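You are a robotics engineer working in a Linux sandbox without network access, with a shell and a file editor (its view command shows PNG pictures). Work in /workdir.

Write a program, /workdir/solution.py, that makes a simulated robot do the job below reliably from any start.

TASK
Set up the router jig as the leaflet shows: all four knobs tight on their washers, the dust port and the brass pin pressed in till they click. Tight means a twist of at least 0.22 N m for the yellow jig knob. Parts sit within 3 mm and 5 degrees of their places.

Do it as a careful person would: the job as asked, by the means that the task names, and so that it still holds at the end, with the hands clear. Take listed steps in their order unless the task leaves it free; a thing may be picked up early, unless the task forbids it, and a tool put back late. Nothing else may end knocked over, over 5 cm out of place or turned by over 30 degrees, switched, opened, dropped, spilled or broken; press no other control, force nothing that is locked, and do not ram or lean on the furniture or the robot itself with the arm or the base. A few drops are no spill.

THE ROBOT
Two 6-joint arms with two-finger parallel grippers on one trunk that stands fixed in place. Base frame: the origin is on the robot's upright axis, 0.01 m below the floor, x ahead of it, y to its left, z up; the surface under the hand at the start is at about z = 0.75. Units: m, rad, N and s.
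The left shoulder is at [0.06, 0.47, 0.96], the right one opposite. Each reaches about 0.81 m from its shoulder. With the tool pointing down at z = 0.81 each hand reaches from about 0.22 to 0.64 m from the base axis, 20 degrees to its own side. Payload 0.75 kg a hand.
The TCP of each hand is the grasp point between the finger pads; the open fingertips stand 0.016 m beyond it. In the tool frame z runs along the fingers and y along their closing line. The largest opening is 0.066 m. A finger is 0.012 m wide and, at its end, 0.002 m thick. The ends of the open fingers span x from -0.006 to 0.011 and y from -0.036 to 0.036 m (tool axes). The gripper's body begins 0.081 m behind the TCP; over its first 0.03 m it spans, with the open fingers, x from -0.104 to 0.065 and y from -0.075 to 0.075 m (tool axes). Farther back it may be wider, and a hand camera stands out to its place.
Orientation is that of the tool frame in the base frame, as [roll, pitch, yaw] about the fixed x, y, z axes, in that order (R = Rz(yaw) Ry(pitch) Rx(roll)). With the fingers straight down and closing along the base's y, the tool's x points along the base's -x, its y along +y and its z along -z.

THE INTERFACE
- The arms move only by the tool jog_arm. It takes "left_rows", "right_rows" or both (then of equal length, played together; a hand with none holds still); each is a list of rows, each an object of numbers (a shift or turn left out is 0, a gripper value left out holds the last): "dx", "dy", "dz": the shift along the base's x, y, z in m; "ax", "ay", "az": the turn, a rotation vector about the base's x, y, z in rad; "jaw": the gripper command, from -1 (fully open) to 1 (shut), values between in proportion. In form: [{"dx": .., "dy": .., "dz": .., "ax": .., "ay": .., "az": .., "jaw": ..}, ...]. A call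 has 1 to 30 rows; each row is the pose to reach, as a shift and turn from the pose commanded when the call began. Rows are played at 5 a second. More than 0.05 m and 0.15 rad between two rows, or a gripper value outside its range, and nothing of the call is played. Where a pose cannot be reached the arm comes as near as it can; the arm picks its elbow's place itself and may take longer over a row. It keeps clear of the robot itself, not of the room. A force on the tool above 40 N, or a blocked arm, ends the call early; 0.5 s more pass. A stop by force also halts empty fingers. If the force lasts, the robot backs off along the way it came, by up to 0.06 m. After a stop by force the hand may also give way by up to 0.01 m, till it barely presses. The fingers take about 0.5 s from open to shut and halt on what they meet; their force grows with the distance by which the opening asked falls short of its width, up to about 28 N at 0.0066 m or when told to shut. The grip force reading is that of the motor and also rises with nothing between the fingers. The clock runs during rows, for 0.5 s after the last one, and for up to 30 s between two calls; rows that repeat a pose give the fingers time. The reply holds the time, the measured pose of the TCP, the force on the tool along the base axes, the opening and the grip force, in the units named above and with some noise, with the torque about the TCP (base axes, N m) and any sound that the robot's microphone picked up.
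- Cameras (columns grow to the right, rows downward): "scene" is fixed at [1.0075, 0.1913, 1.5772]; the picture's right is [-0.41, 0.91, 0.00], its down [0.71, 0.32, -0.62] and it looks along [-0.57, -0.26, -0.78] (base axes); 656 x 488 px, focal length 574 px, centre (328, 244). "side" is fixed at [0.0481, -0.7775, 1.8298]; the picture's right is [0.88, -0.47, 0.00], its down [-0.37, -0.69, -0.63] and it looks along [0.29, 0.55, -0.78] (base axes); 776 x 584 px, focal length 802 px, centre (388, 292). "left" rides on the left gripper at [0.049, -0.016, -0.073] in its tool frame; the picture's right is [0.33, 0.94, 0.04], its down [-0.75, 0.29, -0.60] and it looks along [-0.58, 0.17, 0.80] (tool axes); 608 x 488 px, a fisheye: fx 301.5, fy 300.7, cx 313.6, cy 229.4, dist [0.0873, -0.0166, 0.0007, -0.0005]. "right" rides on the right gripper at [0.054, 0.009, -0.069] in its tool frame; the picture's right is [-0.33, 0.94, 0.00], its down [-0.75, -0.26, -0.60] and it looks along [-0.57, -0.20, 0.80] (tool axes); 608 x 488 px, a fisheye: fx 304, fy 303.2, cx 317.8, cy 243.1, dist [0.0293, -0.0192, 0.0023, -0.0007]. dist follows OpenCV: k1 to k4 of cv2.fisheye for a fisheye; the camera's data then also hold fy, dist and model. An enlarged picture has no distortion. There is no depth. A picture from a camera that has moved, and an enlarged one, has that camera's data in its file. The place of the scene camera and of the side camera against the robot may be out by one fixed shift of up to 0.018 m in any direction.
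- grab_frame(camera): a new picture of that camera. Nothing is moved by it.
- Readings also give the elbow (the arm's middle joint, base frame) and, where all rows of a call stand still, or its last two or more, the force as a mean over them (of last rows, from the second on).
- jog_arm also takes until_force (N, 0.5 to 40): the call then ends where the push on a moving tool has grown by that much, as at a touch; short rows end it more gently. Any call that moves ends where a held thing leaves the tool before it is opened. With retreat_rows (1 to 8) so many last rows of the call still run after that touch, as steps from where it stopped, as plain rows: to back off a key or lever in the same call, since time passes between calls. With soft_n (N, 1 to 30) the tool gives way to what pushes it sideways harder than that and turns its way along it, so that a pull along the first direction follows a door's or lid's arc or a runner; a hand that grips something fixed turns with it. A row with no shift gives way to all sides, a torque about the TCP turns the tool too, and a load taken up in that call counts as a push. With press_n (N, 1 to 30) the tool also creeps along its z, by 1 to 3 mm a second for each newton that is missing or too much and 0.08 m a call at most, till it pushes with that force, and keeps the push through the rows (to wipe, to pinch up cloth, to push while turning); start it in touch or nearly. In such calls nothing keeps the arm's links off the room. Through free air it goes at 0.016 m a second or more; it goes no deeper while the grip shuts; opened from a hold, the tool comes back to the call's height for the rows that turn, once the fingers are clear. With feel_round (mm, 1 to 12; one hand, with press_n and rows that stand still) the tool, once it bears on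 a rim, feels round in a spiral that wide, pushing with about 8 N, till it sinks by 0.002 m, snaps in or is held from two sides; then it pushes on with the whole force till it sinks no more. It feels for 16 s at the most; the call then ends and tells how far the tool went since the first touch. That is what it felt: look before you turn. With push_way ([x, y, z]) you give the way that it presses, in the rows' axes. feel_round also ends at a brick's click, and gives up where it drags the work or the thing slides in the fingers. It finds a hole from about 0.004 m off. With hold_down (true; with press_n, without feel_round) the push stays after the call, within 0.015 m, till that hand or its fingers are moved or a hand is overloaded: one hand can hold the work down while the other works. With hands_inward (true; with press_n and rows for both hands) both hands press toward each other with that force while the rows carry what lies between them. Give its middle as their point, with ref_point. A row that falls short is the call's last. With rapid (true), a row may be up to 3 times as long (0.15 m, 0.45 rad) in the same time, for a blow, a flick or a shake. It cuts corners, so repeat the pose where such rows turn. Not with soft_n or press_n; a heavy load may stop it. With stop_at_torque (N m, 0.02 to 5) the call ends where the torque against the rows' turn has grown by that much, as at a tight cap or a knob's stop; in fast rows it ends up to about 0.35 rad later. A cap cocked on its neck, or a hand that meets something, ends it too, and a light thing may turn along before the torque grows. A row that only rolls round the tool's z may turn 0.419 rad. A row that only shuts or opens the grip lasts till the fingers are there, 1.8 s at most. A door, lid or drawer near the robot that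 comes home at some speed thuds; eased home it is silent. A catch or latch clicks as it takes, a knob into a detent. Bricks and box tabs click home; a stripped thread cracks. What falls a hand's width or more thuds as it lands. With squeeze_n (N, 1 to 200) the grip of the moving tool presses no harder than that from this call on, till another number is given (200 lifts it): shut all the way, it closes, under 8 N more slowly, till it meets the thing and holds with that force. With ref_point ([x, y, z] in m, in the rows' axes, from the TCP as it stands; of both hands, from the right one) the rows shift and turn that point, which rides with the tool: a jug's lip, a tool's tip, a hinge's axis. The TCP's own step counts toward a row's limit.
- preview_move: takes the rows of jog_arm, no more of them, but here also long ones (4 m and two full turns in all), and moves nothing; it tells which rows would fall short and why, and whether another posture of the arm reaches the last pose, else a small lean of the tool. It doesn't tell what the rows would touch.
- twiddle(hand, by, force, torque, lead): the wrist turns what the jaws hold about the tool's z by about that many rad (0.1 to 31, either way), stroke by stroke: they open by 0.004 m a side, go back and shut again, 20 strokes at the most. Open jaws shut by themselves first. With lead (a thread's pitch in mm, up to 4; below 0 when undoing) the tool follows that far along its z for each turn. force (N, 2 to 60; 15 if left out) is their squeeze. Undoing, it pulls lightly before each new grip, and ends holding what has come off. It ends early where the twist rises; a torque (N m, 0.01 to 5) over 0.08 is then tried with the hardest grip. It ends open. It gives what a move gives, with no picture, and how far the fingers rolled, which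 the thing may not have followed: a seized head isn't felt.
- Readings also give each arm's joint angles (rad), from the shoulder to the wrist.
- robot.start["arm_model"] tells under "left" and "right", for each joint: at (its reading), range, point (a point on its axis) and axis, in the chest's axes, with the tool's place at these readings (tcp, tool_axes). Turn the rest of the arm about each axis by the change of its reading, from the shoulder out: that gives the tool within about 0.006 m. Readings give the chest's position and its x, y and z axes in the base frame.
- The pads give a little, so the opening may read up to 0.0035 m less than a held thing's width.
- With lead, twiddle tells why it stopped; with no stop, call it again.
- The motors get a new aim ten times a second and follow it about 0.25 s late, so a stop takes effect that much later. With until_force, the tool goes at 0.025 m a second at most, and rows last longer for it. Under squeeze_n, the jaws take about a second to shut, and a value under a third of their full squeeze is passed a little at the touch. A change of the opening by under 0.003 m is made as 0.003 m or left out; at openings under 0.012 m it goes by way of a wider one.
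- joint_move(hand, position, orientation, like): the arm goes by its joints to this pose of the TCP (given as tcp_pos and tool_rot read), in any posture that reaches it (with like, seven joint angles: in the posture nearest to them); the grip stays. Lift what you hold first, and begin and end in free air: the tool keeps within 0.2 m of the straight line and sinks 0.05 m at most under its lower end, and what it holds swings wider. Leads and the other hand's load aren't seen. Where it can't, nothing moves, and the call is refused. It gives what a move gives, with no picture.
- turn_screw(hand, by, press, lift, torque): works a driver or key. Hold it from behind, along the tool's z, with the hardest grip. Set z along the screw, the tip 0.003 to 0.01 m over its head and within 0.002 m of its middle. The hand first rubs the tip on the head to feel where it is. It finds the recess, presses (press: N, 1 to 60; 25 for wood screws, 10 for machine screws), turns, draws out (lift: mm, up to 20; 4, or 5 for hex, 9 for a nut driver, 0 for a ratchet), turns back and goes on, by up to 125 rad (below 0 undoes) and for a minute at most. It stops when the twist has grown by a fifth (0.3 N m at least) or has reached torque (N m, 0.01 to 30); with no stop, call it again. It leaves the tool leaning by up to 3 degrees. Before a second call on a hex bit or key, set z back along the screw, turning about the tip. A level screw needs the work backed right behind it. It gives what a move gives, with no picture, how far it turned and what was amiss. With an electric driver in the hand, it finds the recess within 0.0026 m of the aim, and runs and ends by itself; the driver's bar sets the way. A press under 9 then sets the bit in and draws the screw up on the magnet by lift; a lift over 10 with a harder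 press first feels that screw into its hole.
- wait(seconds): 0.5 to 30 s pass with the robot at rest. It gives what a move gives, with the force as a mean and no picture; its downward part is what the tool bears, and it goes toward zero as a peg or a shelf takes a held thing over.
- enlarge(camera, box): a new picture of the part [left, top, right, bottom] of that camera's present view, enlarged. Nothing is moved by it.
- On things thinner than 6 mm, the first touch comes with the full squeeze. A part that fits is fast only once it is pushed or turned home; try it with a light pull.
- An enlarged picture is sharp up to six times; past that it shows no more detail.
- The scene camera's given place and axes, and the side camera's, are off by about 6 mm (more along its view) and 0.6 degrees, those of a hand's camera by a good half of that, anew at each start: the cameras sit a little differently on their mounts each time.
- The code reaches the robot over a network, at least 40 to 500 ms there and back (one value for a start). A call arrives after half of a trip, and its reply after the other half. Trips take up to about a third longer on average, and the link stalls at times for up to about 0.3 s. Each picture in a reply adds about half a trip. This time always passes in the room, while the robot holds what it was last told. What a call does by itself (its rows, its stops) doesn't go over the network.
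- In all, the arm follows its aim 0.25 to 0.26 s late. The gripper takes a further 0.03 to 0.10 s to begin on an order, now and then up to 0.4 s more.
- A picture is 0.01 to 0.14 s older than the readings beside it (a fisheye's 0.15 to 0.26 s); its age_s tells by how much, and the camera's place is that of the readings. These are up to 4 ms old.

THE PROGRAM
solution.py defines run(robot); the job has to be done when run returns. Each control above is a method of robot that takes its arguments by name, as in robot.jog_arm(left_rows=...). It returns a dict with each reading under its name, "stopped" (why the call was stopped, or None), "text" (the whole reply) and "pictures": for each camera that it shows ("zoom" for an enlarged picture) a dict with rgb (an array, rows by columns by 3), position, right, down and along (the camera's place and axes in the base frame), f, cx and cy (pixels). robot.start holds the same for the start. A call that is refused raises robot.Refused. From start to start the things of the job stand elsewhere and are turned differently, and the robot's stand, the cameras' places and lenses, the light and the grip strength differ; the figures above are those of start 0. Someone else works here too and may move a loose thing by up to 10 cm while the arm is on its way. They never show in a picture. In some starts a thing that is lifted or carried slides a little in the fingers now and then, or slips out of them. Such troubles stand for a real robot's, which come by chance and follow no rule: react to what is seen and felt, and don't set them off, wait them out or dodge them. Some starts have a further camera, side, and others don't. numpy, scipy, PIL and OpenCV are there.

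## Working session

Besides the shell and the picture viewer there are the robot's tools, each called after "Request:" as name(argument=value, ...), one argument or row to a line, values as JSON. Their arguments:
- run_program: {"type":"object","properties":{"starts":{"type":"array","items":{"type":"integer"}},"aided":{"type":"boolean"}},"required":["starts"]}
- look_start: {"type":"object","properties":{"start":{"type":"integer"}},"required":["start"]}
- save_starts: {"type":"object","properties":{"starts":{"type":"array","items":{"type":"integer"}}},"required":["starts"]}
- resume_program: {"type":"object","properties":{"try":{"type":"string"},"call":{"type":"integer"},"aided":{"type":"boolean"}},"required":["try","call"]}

Start 0 reads:
clock: 0.0
left_tcp_pos: [0.3168, 0.1591, 1.036]
left_tool_rot: [3.131, -0.009, 3.139]
left_wrist_force: [0.5, -0.2, -0.2]
left_moment: [0.02, 0.02, 0.02]
left_grip_width: 0.066
left_grasp_force: 0.1
left_joint angles: [0.88, 0.159, 0.0, 1.449, 0.0, 1.55, 0.878]
left_elbow: [0.128, 0.388, 1.2471]
right_tcp_pos: [0.2668, -0.1131, 1.0644]
right_tool_rot: [-3.131, -0.005, -3.142]
right_wrist_force: [0.7, 0.4, -0.9]
right_moment: [-0.01, -0.05, 0.04]
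right_grip_width: 0.066
right_grasp_force: 0.0
right_joint angles: [1.045, 0.192, 0.0, 1.307, 0.0, 1.655, 1.044]
right_elbow: [0.118, -0.37, 1.2432]
chest position: [0.0, -0.0001, 0.96]
chest axes: [[1.0, 0.0, 0.0], [0.0, 1.0, 0.0], [0.0, 0.0, 1.0]]
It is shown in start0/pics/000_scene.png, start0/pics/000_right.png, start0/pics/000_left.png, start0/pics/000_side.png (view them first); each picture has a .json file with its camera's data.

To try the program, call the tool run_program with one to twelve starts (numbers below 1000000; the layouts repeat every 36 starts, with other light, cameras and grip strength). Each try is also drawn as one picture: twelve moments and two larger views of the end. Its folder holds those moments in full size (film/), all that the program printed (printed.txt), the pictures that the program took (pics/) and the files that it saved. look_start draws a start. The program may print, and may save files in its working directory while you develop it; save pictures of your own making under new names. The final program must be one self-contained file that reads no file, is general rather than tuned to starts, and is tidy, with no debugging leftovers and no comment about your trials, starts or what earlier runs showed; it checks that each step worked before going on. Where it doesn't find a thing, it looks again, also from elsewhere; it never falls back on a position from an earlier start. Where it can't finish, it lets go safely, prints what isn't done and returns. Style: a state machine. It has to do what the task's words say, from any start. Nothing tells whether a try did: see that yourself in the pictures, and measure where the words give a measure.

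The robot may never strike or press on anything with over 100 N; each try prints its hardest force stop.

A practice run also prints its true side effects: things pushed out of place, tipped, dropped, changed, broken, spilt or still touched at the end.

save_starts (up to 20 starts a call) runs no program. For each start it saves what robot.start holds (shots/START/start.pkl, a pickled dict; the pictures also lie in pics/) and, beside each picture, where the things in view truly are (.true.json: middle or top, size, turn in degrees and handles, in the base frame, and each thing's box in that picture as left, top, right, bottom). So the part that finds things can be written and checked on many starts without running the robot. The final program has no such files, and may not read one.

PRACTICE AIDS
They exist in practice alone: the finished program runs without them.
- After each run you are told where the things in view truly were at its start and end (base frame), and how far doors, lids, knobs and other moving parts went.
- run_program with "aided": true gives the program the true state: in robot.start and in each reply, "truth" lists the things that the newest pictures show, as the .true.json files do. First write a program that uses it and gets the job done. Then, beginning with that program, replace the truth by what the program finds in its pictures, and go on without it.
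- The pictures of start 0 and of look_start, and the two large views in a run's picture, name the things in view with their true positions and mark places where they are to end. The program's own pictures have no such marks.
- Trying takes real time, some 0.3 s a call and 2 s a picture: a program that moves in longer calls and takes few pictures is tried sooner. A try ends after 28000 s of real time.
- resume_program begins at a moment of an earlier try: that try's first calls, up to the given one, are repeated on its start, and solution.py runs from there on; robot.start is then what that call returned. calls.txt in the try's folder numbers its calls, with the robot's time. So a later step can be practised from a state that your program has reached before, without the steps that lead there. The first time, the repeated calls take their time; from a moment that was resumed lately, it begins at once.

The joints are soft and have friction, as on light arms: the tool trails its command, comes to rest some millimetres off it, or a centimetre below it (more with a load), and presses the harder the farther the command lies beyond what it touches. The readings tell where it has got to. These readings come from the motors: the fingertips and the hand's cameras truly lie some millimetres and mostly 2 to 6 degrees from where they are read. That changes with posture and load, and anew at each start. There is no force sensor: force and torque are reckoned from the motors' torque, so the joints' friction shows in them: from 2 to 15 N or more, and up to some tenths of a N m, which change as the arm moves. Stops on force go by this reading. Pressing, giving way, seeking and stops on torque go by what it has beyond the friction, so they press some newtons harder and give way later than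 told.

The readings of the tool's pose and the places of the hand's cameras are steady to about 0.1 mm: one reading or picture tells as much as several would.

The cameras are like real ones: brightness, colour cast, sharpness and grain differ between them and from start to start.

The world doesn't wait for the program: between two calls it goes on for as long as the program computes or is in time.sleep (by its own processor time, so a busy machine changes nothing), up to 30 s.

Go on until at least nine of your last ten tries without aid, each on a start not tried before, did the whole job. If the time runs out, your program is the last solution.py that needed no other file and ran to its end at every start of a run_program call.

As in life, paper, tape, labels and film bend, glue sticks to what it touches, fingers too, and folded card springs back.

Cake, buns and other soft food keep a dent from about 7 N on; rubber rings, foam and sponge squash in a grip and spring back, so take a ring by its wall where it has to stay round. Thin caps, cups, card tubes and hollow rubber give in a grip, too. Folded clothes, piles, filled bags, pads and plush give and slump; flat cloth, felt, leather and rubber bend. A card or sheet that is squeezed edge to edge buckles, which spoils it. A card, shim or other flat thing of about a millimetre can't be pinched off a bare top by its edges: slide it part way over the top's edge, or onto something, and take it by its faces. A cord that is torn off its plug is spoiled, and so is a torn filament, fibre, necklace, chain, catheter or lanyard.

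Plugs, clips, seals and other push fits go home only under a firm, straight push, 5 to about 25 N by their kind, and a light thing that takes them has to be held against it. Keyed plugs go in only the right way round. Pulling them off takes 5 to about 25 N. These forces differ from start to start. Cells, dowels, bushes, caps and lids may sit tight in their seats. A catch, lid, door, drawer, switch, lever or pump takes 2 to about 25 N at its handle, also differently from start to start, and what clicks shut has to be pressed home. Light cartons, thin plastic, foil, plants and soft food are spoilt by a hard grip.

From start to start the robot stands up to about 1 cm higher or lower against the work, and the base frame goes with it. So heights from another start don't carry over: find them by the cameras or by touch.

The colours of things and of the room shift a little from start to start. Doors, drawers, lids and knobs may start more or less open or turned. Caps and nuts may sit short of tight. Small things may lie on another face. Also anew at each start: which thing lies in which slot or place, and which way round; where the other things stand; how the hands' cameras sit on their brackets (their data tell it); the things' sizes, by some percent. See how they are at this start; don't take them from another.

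```bash
cd /workdir; ls -laR . | head -60; cat start0/pics/*.json | head -200; nproc; free -g; python3 -V
```

```text
.:
total 16
drwxr-xr-x  4 agent agent 4096 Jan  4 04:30 .
drwxr-xr-x 22 root  root  4096 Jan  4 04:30 ..
drwxr-xr-x  2 agent agent 4096 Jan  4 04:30 pics
drwxr-xr-x  3 agent agent 4096 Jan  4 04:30 start0

./pics:
total 8
drwxr-xr-x 2 agent agent 4096 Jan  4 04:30 .
drwxr-xr-x 4 agent agent 4096 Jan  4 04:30 ..

./start0:
total 12
drwxr-xr-x 3 agent agent 4096 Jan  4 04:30 .
drwxr-xr-x 4 agent agent 4096 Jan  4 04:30 ..
drwxr-xr-x 2 agent agent 4096 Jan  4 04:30 pics

./start0/pics:
total 2104
drwxr-xr-x 2 agent agent   4096 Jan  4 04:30 .
drwxr-xr-x 3 agent agent   4096 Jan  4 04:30 ..
-rw-r--r-- 1 agent agent    276 Jan  1  1970 000_left.json
-rw-r--r-- 1 agent agent 417899 Jan  1  1970 000_left.png
-rw-r--r-- 1 agent agent    278 Jan  1  1970 000_right.json
-rw-r--r-- 1 agent agent 416726 Jan  1  1970 000_right.png
-rw-r--r-- 1 agent agent    198 Jan  1  1970 000_scene.json
-rw-r--r-- 1 agent agent 526193 Jan  1  1970 000_scene.png
-rw-r--r-- 1 agent agent    197 Jan  1  1970 000_side.json
-rw-r--r-- 1 agent agent 759089 Jan  1  1970 000_side.png
{"position": [0.2668, 0.1433, 1.1083], "right": [-0.3307, 0.9433, -0.0291], "down": [0.7522, 0.2821, 0.5955], "along": [0.5699, 0.1751, -0.8029], "f": 301.5, "cx": 313.6, "cy": 229.4, "fy": 300.7, "dist": [0.0873, -0.0166, 0.0007, -0.0005], "model": "fisheye", "age_s": 0.164}{"position": [0.2138, -0.1027, 1.1324], "right": [0.3288, 0.9443, -0.0086], "down": [0.7555, -0.2575, 0.6023], "along": [0.5667, -0.2046, -0.7981], "f": 304.0, "cx": 317.8, "cy": 243.1, "fy": 303.2, "dist": [0.0293, -0.0192, 0.0023, -0.0007], "model": "fisheye", "age_s": 0.228}{"position": [1.0075, 0.1913, 1.5772], "right": [-0.4108, 0.9117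, 0.0], "down": [0.7133, 0.3214, -0.6227], "along": [-0.5678, -0.2558, -0.7824], "f": 573.7, "cx": 328.0, "cy": 244.0, "age_s": 0.099}{"position": [0.0481, -0.7775, 1.8298], "right": [0.8829, -0.4695, 0.0], "down": [-0.366, -0.6883, -0.6263], "along": [0.2941, 0.553, -0.7796], "f": 802.3, "cx": 388.0, "cy": 292.0, "age_s": 0.107}2
               total        used        free      shared  buff/cache   available
Mem:               3           0           3           0           0           3
Swap:              0           0           0
Python 3.13.15
```

View /workdir/start0/pics/000_scene.png

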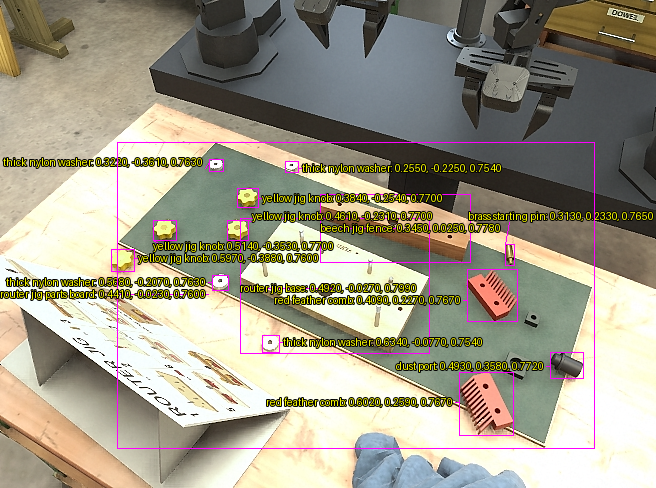

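View /workdir/start0/pics/000_right.png

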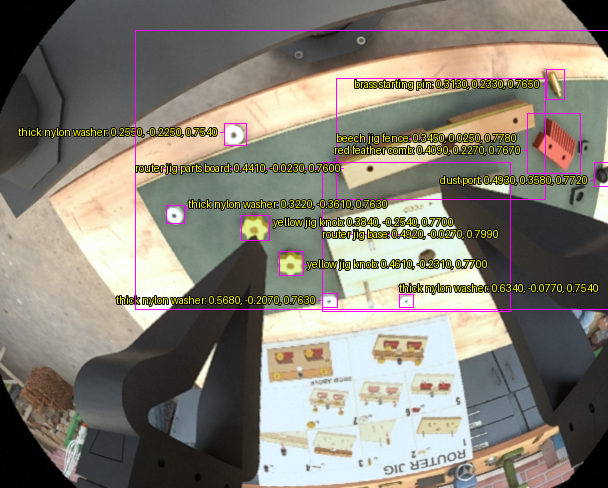

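View /workdir/start0/pics/000_left.png

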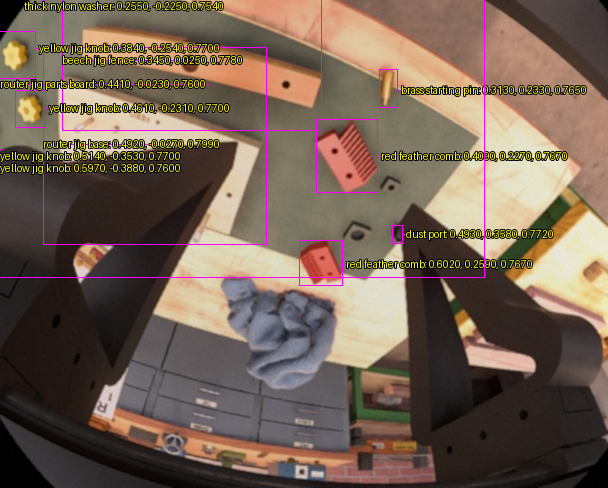

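View /workdir/start0/pics/000_side.png

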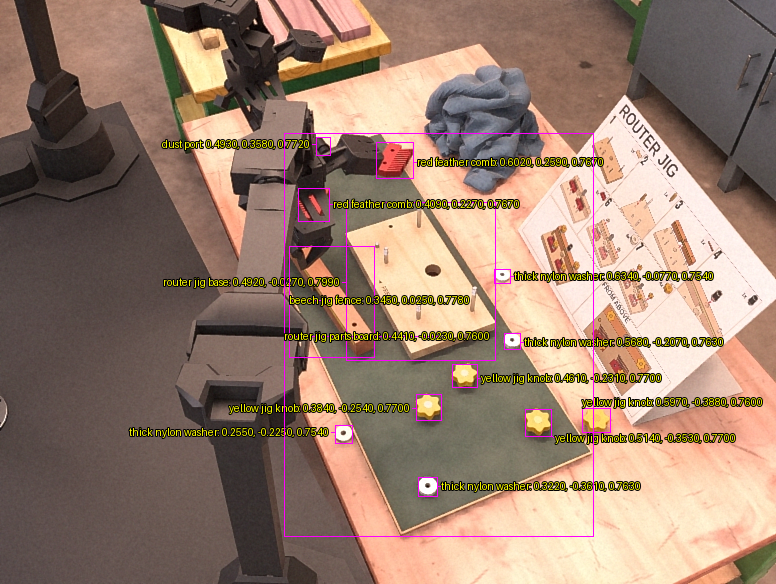

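Request:
save_starts(
  starts=[0,1,2,3,4,5,6,7,8,9,10,11,12,13,14,15,16,17,18,19],
)

```text
shots/0: start.pkl, pics/000_scene.true.json, pics/000_right.true.json, pics/000_left.true.json, pics/000_side.true.json
shots/1: start.pkl, pics/000_scene.true.json, pics/000_right.true.json, pics/000_left.true.json, pics/000_side.true.json
shots/2: start.pkl, pics/000_scene.true.json, pics/000_right.true.json, pics/000_left.true.json, pics/000_side.true.json
shots/3: start.pkl, pics/000_scene.true.json, pics/000_right.true.json, pics/000_left.true.json, pics/000_side.true.json
shots/4: start.pkl, pics/000_scene.true.json, pics/000_right.true.json, pics/000_left.true.json, pics/000_side.true.json
shots/5: start.pkl, pics/000_scene.true.json, pics/000_right.true.json, pics/000_left.true.json, pics/000_side.true.json
shots/6: start.pkl, pics/000_scene.true.json, pics/000_right.true.json, pics/000_left.true.json, pics/000_side.true.json
shots/7: start.pkl, pics/000_scene.true.json, pics/000_right.true.json, pics/000_left.true.json, pics/000_side.true.json
shots/8: start.pkl, pics/000_scene.true.json, pics/000_right.true.json, pics/000_left.true.json, pics/000_side.true.json
shots/9: start.pkl, pics/000_scene.true.json, pics/000_right.true.json, pics/000_left.true.json, pics/000_side.true.json
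shots/10: start.pkl, pics/000_scene.true.json, pics/000_right.true.json, pics/000_left.true.json, pics/000_side.true.json
shots/11: start.pkl, pics/000_scene.true.json, pics/000_right.true.json, pics/000_left.true.json, pics/000_side.true.json
shots/12: start.pkl, pics/000_scene.true.json, pics/000_right.true.json, pics/000_left.true.json, pics/000_side.true.json
shots/13: start.pkl, pics/000_scene.true.json, pics/000_right.true.json, pics/000_left.true.json, pics/000_side.true.json
shots/14: start.pkl, pics/000_scene.true.json, pics/000_right.true.json, pics/000_left.true.json, pics/000_side.true.json
shots/15: start.pkl, pics/000_scene.true.json, pics/000_right.true.json, pics/000_left.true.json, pics/000_side.true.json
shots/16: start.pkl, pics/000_scene.true.json, pics/000_right.true.json, pics/000_left.true.json, pics/000_side.true.json
shots/17: start.pkl, pics/000_scene.true.json, pics/000_right.true.json, pics/000_left.true.json, pics/000_side.true.json
shots/18: start.pkl, pics/000_scene.true.json, pics/000_right.true.json, pics/000_left.true.json, pics/000_side.true.json
shots/19: start.pkl, pics/000_scene.true.json, pics/000_right.true.json, pics/000_left.true.json, pics/000_side.true.json
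```

```bash
cd /workdir; ls -R shots | head -40; cat shots/0/pics/*scene*.true.json; python3 -c "
import pickle
d=pickle.load(open('shots/0/start.pkl','rb'))
for k,v in d.items():
    if k=='pictures':
        for c,p in v.items(): print(c,{a:(b if a!='rgb' else b.shape) for a,b in p.items()})
    else: print(k,':',v)
"; pip list 2>/dev/null
```

```text
shots:
0
1
10
11
12
13
14
15
16
17
18
19
2
3
4
5
6
7
8
9

shots/0:
pics
start.pkl

shots/0/pics:
000_left.json
000_left.png
000_left.true.json
000_right.json
000_right.png
000_right.true.json
000_scene.json
000_scene.png
000_scene.true.json
000_side.json
000_side.png
000_side.true.json

{"time_s": 0.0, "things": [{"name": "router jig base", "centre": [0.492, -0.027, 0.799], "size": [0.281, 0.15, 0.081], "yaw": -95.0, "tilt": 0, "foot_top_z": [0.759, 0.839], "box": [240, 218, 429, 353]}, {"name": "beech jig fence", "centre": [0.345, 0.025, 0.778], "size": [0.271, 0.032, 0.037], "yaw": -88.0, "tilt": 0, "foot_top_z": [0.759, 0.796], "box": [320, 194, 470, 262]}, {"name": "red feather comb", "centre": [0.602, 0.259, 0.767], "size": [0.081, 0.051, 0.017], "yaw": -141.0, "tilt": 0, "foot_top_z": [0.759, 0.776], "box": [459, 372, 513, 435]}, {"name": "red feather comb", "centre": [0.409, 0.227, 0.767], "size": [0.081, 0.051, 0.017], "yaw": 50.0, "tilt": 0, "foot_top_z": [0.759, 0.776], "box": [467, 269, 517, 321]}, {"name": "thick nylon washer", "centre": [0.568, -0.207, 0.763], "size": [0.026, 0.026, 0.008], "yaw": -71.0, "tilt": 0, "foot_top_z": [0.759, 0.767], "box": [212, 275, 228, 290]}, {"name": "thick nylon washer", "centre": [0.255, -0.225, 0.754], "size": [0.026, 0.026, 0.008], "yaw": -123.0, "tilt": 0, "foot_top_z": [0.75, 0.758], "box": [285, 161, 298, 172]}, {"name": "thick nylon washer", "centre": [0.634, -0.077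, 0.754], "size": [0.026, 0.026, 0.008], "yaw": 143.0, "tilt": 0, "foot_top_z": [0.75, 0.758], "box": [262, 335, 279, 352]}, {"name": "thick nylon washer", "centre": [0.322, -0.361, 0.763], "size": [0.026, 0.026, 0.008], "yaw": 116.0, "tilt": 0, "foot_top_z": [0.759, 0.767], "box": [209, 159, 223, 171]}, {"name": "yellow jig knob", "centre": [0.514, -0.353, 0.77], "size": [0.039, 0.034, 0.022], "yaw": -177.0, "tilt": 0, "foot_top_z": [0.759, 0.78], "box": [153, 220, 176, 240]}, {"name": "yellow jig knob", "centre": [0.597, -0.388, 0.76], "size": [0.039, 0.034, 0.022], "yaw": 30.0, "tilt": 0, "foot_top_z": [0.75, 0.771], "box": [111, 249, 134, 271]}, {"name": "yellow jig knob", "centre": [0.384, -0.254, 0.77], "size": [0.039, 0.034, 0.022], "yaw": -170.0, "tilt": 0, "foot_top_z": [0.759, 0.78], "box": [237, 188, 258, 207]}, {"name": "yellow jig knob", "centre": [0.461, -0.231, 0.77], "size": [0.039, 0.034, 0.022], "yaw": 97.0, "tilt": 0, "foot_top_z": [0.759, 0.78], "box": [227, 220, 248, 240]}, {"name": "dust port", "centre": [0.493, 0.358, 0.772], "size": [0.029, 0.029, 0.041], "yaw": 10.0, "tilt": 96, "foot_top_z": [0.751, 0.792], "box": [550, 352, 583, 378]}, {"name": "brass starting pin", "centre": [0.313, 0.233, 0.765], "size": [0.013, 0.013, 0.04], "yaw": 108.0, "tilt": 90, "foot_top_z": [0.757, 0.773], "box": [505, 244, 514, 265]}, {"name": "router jig parts board", "centre": [0.441, -0.023, 0.76], "size": [0.786, 0.309, 0.021], "yaw": -95.0, "tilt": 0, "foot_top_z": [0.75, 0.77], "box": [117, 142, 594, 448]}]}stopped : None
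text : clock: 0.0
left_tcp_pos: [0.3168, 0.1591, 1.036]
left_tool_rot: [3.131, -0.009, 3.139]
left_wrist_force: [0.5, -0.2, -0.2]
left_moment: [0.02, 0.02, 0.02]
left_grip_width: 0.066
left_grasp_force: 0.1
left_joint angles: [0.88, 0.159, 0.0, 1.449, 0.0, 1.55, 0.878]
left_elbow: [0.128, 0.388, 1.2471]
right_tcp_pos: [0.2668, -0.1131, 1.0644]
right_tool_rot: [-3.131, -0.005, -3.142]
right_wrist_force: [0.7, 0.4, -0.9]
right_moment: [-0.01, -0.05, 0.04]
right_grip_width: 0.066
right_grasp_force: 0.0
right_joint angles: [1.045, 0.192, 0.0, 1.307, 0.0, 1.655, 1.044]
right_elbow: [0.118, -0.37, 1.2432]
chest position: [0.0, -0.0001, 0.96]
chest axes: [[1.0, 0.0, 0.0], [0.0, 1.0, 0.0], [0.0, 0.0, 1.0]]
clock : 0.0
left_tcp_pos : [0.3168, 0.1591, 1.036]
left_tool_rot : [3.131, -0.009, 3.139]
left_wrist_force : [0.5, -0.2, -0.2]
left_moment : [0.02, 0.02, 0.02]
left_grip_width : 0.066
left_grasp_force : 0.1
left_joint angles : [0.88, 0.159, 0.0, 1.449, 0.0, 1.55, 0.878]
left_elbow : [0.128, 0.388, 1.2471]
right_tcp_pos : [0.2668, -0.1131, 1.0644]
right_tool_rot : [-3.131, -0.005, -3.142]
right_wrist_force : [0.7, 0.4, -0.9]
right_moment : [-0.01, -0.05, 0.04]
right_grip_width : 0.066
right_grasp_force : 0.0
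right_joint angles : [1.045, 0.192, 0.0, 1.307, 0.0, 1.655, 1.044]
right_elbow : [0.118, -0.37, 1.2432]
chest position : [0.0, -0.0001, 0.96]
chest axes : [[1.0, 0.0, 0.0], [0.0, 1.0, 0.0], [0.0, 0.0, 1.0]]
scene {'position': array([1.0075, 0.1913, 1.5772]), 'right': array([-0.4108,  0.9117,  0.    ]), 'down': array([ 0.7133,  0.3214, -0.6227]), 'along': array([-0.5678, -0.2558, -0.7824]), 'f': 573.7, 'cx': 328.0, 'cy': 244.0, 'age_s': 0.099, 'rgb': (488, 656, 3)}
right {'position': array([ 0.2138, -0.1027,  1.1324]), 'right': array([ 0.3288,  0.9443, -0.0086]), 'down': array([ 0.7555, -0.2575,  0.6023]), 'along': array([ 0.5667, -0.2046, -0.7981]), 'f': 304.0, 'cx': 317.8, 'cy': 243.1, 'fy': 303.2, 'dist': array([ 0.0293, -0.0192,  0.0023, -0.0007]), 'model': 'fisheye', 'age_s': 0.228, 'rgb': (488, 608, 3)}
left {'position': array([0.2668, 0.1433, 1.1083]), 'right': array([-0.3307,  0.9433, -0.0291]), 'down': array([0.7522, 0.2821, 0.5955]), 'along': array([ 0.5699,  0.1751, -0.8029]), 'f': 301.5, 'cx': 313.6, 'cy': 229.4, 'fy': 300.7, 'dist': array([ 0.0873, -0.0166,  0.0007, -0.0005]), 'model': 'fisheye', 'age_s': 0.164, 'rgb': (488, 608, 3)}
side {'position': array([ 0.0481, -0.7775,  1.8298]), 'right': array([ 0.8829, -0.4695,  0.    ]), 'down': array([-0.366 , -0.6883, -0.6263]), 'along': array([ 0.2941,  0.553 , -0.7796]), 'f': 802.3, 'cx': 388.0, 'cy': 292.0, 'age_s': 0.107, 'rgb': (584, 776, 3)}
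arm_model : {'left': {'at': [0.87982, 0.159, 0.00017, 1.4488, 0.0007, 1.54898, 0.87773], 'range': [[-3.05433, 3.05433], [-1.81514, 1.22173], [0.0, 0.0], [0.03491, 3.10669], [-3.05433, 3.05433], [-1.8326, 2.19911], [-3.05433, 3.05433]], 'point': [[0.06, 0.47, -0.048], [0.06, 0.47, 0.0], [0.06, 0.47, 0.0], [0.1278, 0.3881, 0.2868], [0.2551, 0.234, 0.2794], [0.3188, 0.157, 0.2756], [0.3177, 0.1582, 0.1709]], 'axis': [[0.0, 0.0, -1.0], [0.7707, 0.6372, 0.0], [0.0, 0.0, 0.0], [0.7707, 0.6372, 0.0], [-0.6368, 0.7701, 0.0371], [0.7706, 0.6373, -0.0008], [0.0104, -0.0113, 0.9999]], 'slides': [False, False, False, False, False, False, False], 'tcp': [0.3168, 0.1593, 0.0759], 'tool_axes': [[-1.0, 0.0014, 0.0096], [0.0015, 0.9999, 0.0113], [-0.0096, 0.0113, -0.9999]]}, 'right': {'at': [1.04563, 0.19286, 0.0, 1.30725, 0.00017, 1.6544, 1.04406], 'range': [[-3.05433, 3.05433], [-1.81514, 1.22173], [0.0, 0.0], [0.03491, 3.10669], [-3.05433, 3.05433], [-1.8326, 2.19911], [-3.05433, 3.05433]], 'point': [[0.06, -0.47, -0.0481], [0.06, -0.47, 0.0], [0.06, -0.47, 0.0], [0.1181, -0.3697, 0.283], [0.2182, -0.1971, 0.2972], [0.2682, -0.1108, 0.3043], [0.2675, -0.1119, 0.1995]], 'axis': [[0.0, 0.0, 1.0], [-0.8652, 0.5014, 0.0], [0.0, 0.0, 0.0], [-0.8652, 0.5014, 0.0], [0.5001, 0.863, 0.0708], [-0.8652, 0.5014, 0.0002], [-0.0066, -0.011, -0.9999]], 'slides': [False, False, False, False, False, False, False], 'tcp': [0.2669, -0.113, 0.1045], 'tool_axes': [[-1.0, -0.0008, 0.0058], [-0.0008, 0.9999, -0.011], [-0.0058, -0.011, -0.9999]]}}
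```

Request:
save_starts(
  starts=[20,21,22,23,24,25,26,27,28,29,30,31,32,33,34,35],
)

```text
shots/20: start.pkl, pics/000_scene.true.json, pics/000_right.true.json, pics/000_left.true.json, pics/000_side.true.json
shots/21: start.pkl, pics/000_scene.true.json, pics/000_right.true.json, pics/000_left.true.json, pics/000_side.true.json
shots/22: start.pkl, pics/000_scene.true.json, pics/000_right.true.json, pics/000_left.true.json, pics/000_side.true.json
shots/23: start.pkl, pics/000_scene.true.json, pics/000_right.true.json, pics/000_left.true.json, pics/000_side.true.json
shots/24: start.pkl, pics/000_scene.true.json, pics/000_right.true.json, pics/000_left.true.json, pics/000_side.true.json
shots/25: start.pkl, pics/000_scene.true.json, pics/000_right.true.json, pics/000_left.true.json, pics/000_side.true.json
shots/26: start.pkl, pics/000_scene.true.json, pics/000_right.true.json, pics/000_left.true.json, pics/000_side.true.json
shots/27: start.pkl, pics/000_scene.true.json, pics/000_right.true.json, pics/000_left.true.json, pics/000_side.true.json
shots/28: start.pkl, pics/000_scene.true.json, pics/000_right.true.json, pics/000_left.true.json, pics/000_side.true.json
shots/29: start.pkl, pics/000_scene.true.json, pics/000_right.true.json, pics/000_left.true.json, pics/000_side.true.json
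shots/30: start.pkl, pics/000_scene.true.json, pics/000_right.true.json, pics/000_left.true.json, pics/000_side.true.json
shots/31: start.pkl, pics/000_scene.true.json, pics/000_right.true.json, pics/000_left.true.json, pics/000_side.true.json
shots/32: start.pkl, pics/000_scene.true.json, pics/000_right.true.json, pics/000_left.true.json, pics/000_side.true.json
shots/33: start.pkl, pics/000_scene.true.json, pics/000_right.true.json, pics/000_left.true.json, pics/000_side.true.json
shots/34: start.pkl, pics/000_scene.true.json, pics/000_right.true.json, pics/000_left.true.json, pics/000_side.true.json
shots/35: start.pkl, pics/000_scene.true.json, pics/000_right.true.json, pics/000_left.true.json, pics/000_side.true.json
```

```bash
cd /workdir; cat > solution.py <<'E'
import numpy as np
def run(robot):
    r=robot.enlarge(camera="side", box=[500,80,776,440]); print(r["text"]); print({k:(v if k!='rgb' else v.shape) for k,v in r['pictures']['zoom'].items()})
    r=robot.enlarge(camera="right", box=[250,310,490,488]); print(r["text"]);print({k:(v if k!='rgb' else v.shape) for k,v in r['pictures']['zoom'].items()})
    r=robot.enlarge(camera="right", box=[255,330,375,420])
    r=robot.enlarge(camera="right", box=[350,320,470,410])
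    r=robot.enlarge(camera="right", box=[255,395,375,485])
    r=robot.enlarge(camera="right", box=[360,390,480,480])
    r=robot.enlarge(camera="side", box=[330,190,510,370])
    r=robot.enlarge(camera="scene", box=[230,190,480,360])
    r=robot.enlarge(camera="scene", box=[450,230,600,440])
    r=robot.grab_frame(camera="scene"); print(r.keys(), r["text"])
    r=robot.jog_arm(right_rows=[{"dx":0.01}]); print(r.keys(), r["text"], r["pictures"].keys())
    print(dir(robot))
E
python3 -c "
import scipy, cv2, numpy, PIL; print(scipy.__version__, cv2.__version__, numpy.__version__, PIL.__version__)
import importlib
for m in ['torch','sklearn','matplotlib','numba','mujoco','skimage']:
    try: importlib.import_module(m); print(m,'ok')
    except Exception as e: print(m,'no')
"; which gcc g++ cc
```

```text
1.16.1 4.12.0 2.3.5 12.3.0
torch no
sklearn no
matplotlib no
numba no
mujoco ok
skimage nowhich: no gcc in (/usr/local/sbin:/usr/local/bin:/usr/sbin:/usr/bin:/sbin:/bin)
which: no g++ in (/usr/local/sbin:/usr/local/bin:/usr/sbin:/usr/bin:/sbin:/bin)
which: no cc in (/usr/local/sbin:/usr/local/bin:/usr/sbin:/usr/bin:/sbin:/bin)
```

Request:
run_program(
  starts=[0],
  aided=true,
)

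```text
start 0: the program ran to its end; ended at 2 s after 11 calls; force stops 0; side effects: none; picture: runs/003_start0/film.png
truly, at the start (base frame, m): router jig base middle [0.492, -0.027, 0.799], turned -95.0 degrees; beech jig fence middle [0.345, 0.025, 0.778], turned -88.0 degrees; red feather comb middle [0.602, 0.259, 0.767], turned -141.0 degrees; red feather comb middle [0.409, 0.227, 0.767], turned 50.0 degrees; thick nylon washer middle [0.568, -0.207, 0.763], turned -71.0 degrees; thick nylon washer middle [0.255, -0.225, 0.754], turned -123.0 degrees; thick nylon washer middle [0.634, -0.077, 0.754], turned 143.0 degrees; thick nylon washer middle [0.322, -0.361, 0.763], turned 116.0 degrees; yellow jig knob middle [0.514, -0.353, 0.77], turned -177.0 degrees; yellow jig knob middle [0.597, -0.388, 0.76], turned 30.0 degrees; yellow jig knob middle [0.384, -0.254, 0.77], turned -170.0 degrees; yellow jig knob middle [0.461, -0.231, 0.77], turned 97.0 degrees; dust port middle [0.493, 0.358, 0.772], turned 10.0 degrees; brass starting pin middle [0.313, 0.233, 0.765], turned 108.0 degrees; router jig parts board middle [0.441, -0.023, 0.76], turned -95.0 degrees
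truly, at the end (base frame, m): router jig base middle [0.492, -0.027, 0.799], turned -95.0 degrees; beech jig fence middle [0.345, 0.025, 0.778], turned -88.0 degrees; red feather comb middle [0.602, 0.259, 0.767], turned -141.0 degrees; red feather comb middle [0.409, 0.227, 0.767], turned 50.0 degrees; thick nylon washer middle [0.568, -0.207, 0.763], turned -71.0 degrees; thick nylon washer middle [0.255, -0.225, 0.754], turned -123.0 degrees; thick nylon washer middle [0.634, -0.077, 0.754], turned 143.0 degrees; thick nylon washer middle [0.322, -0.361, 0.763], turned 116.0 degrees; yellow jig knob middle [0.514, -0.353, 0.77], turned -177.0 degrees; yellow jig knob middle [0.597, -0.388, 0.76], turned 30.0 degrees; yellow jig knob middle [0.384, -0.254, 0.77], turned -170.0 degrees; yellow jig knob middle [0.461, -0.231, 0.77], turned 97.0 degrees; dust port middle [0.493, 0.358, 0.772], turned 10.0 degrees; brass starting pin middle [0.313, 0.233, 0.765], turned 108.0 degrees; router jig parts board middle [0.441, -0.023, 0.76], turned -95.0 degrees
1.62 times; it has an f, cx and cy of its own
{'position': array([ 0.0481, -0.7775,  1.8298]), 'right': array([ 0.8829, -0.4695,  0.    ]), 'down': array([-0.366 , -0.6883, -0.6263]), 'along': array([ 0.2941,  0.553 , -0.7796]), 'f': 1301.4, 'cx': 146.6, 'cy': 343.9, 'age_s': 0.107, 'rgb': (584, 776, 3)}
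1.76 times; it has an f, cx and cy of its own
{'position': array([ 0.2138, -0.1027,  1.1324]), 'right': array([ 0.3288,  0.9443, -0.0086]), 'down': array([ 0.7555, -0.2575,  0.6023]), 'along': array([ 0.5667, -0.2046, -0.7981]), 'f': 534.9, 'cx': 154.9, 'cy': -79.5, 'age_s': 0.239, 'rgb': (608, 608, 3)}
dict_keys(['stopped', 'text', 'taken', 'truth', 'pictures']) taken
dict_keys(['stopped', 'text', 'clock', 'left_tcp_pos', 'left_tool_rot', 'left_wrist_force', 'left_moment', 'left_grip_width', 'left_grasp_force', 'left_joint angles', 'left_elbow', 'right_tcp_pos', 'right_tool_rot', 'right_wrist_force', 'right_moment', 'right_grip_width', 'right_grasp_force', 'right_joint angles', 'right_elbow', "right joints allow a turn about the tool's z of", 'chest position', 'chest axes', 'truth', 'pictures']) clock: 2.0
left_tcp_pos: [0.317, 0.1593, 1.036]
left_tool_rot: [3.129, -0.009, 3.139]
left_wrist_force: [-1.4, 1.3, -0.5]
left_moment: [-0.16, -0.05, -0.01]
left_grip_width: 0.066
left_grasp_force: 0.0
left_joint angles: [0.88, 0.159, 0.0, 1.449, 0.0, 1.55, 0.878]
left_elbow: [0.128, 0.388, 1.2471]
right_tcp_pos: [0.2747, -0.1138, 1.0664]
right_tool_rot: [-3.135, -0.002, -3.141]
right_wrist_force: [-4.9, -6.9, -4.9]
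right_moment: [0.2, -0.03, 0.0]
right_grip_width: 0.066
right_grasp_force: 0.0
right_joint angles: [1.028, 0.201, 0.0, 1.29, 0.0, 1.658, 1.028]
right_elbow: [0.121, -0.3689, 1.242]
right joints allow a turn about the tool's z of: [1.92, -4.014]
chest position: [0.0, -0.0001, 0.96]
chest axes: [[1.0, 0.0, 0.0], [0.0, 1.0, 0.0], [0.0, 0.0, 1.0]] dict_keys([])
['Refused', '__class__', '__copy__', '__deepcopy__', '__delattr__', '__dict__', '__dir__', '__doc__', '__eq__', '__firstlineno__', '__format__', '__ge__', '__getattr__', '__getattribute__', '__getstate__', '__gt__', '__hash__', '__init__', '__init_subclass__', '__le__', '__lt__', '__module__', '__ne__', '__new__', '__reduce__', '__reduce_ex__', '__repr__', '__setattr__', '__sizeof__', '__static_attributes__', '__str__', '__subclasshook__', '__weakref__', '_answer', '_n', 'start']
```

```bash
cd /workdir; ls -R runs/003_start0 | head -60; cat runs/003_start0/calls.txt
```

```text
runs/003_start0:
calls.txt
film
film.png
pics
printed.txt
solution.py

runs/003_start0/film:
00_0s.png
01_0s.png
02_0s.png
03_1s.png
04_1s.png
05_1s.png
06_1s.png
07_1s.png
08_1s.png
09_2s.png
10_2s.png
11_2s.png

runs/003_start0/pics:
000_left.json
000_left.png
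000_right.json
000_right.png
000_scene.json
000_scene.png
000_side.json
000_side.png
001_zoom.json
001_zoom.png
002_zoom.json
002_zoom.png
003_zoom.json
003_zoom.png
004_zoom.json
004_zoom.png
005_zoom.json
005_zoom.png
006_zoom.json
006_zoom.png
007_zoom.json
007_zoom.png
008_zoom.json
008_zoom.png
009_zoom.json
009_zoom.png
010_scene.json
010_scene.png
1 0.1 s enlarge
2 0.2 s enlarge
3 0.3 s enlarge
4 0.5 s enlarge
5 0.6 s enlarge
6 0.7 s enlarge
7 0.8 s enlarge
8 1.0 s enlarge
9 1.1 s enlarge
10 1.2 s grab_frame
11 2.0 s jog_arm
```

View /workdir/runs/003_start0/pics/002_zoom.png

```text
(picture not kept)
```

View /workdir/runs/003_start0/pics/003_zoom.png

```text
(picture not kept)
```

View /workdir/runs/003_start0/pics/007_zoom.png

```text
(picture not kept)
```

View /workdir/runs/003_start0/pics/008_zoom.png

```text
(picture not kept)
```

View /workdir/runs/003_start0/pics/009_zoom.png

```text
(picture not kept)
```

```bash
cd /workdir; mkdir -p tmp; python3 -c "
from PIL import Image
ims=[Image.open(f'runs/003_start0/pics/00{i}_zoom.png').rotate(180) for i in (6,5,4,3)]
W=Image.new('RGB',(1216,1216))
for i,im in enumerate(ims): W.paste(im,((i%2)*608,(i//2)*608))
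W.save('tmp/a.png')
for g in range(3):
    W=Image.new('RGB',(656*3,488*4))
    for i in range(12):
        W.paste(Image.open(f'shots/{g*12+i}/pics/000_scene.png'),((i%3)*656,(i//3)*488))
    W.save(f'tmp/s{g}.png')
"
```

```text
(no output)
```

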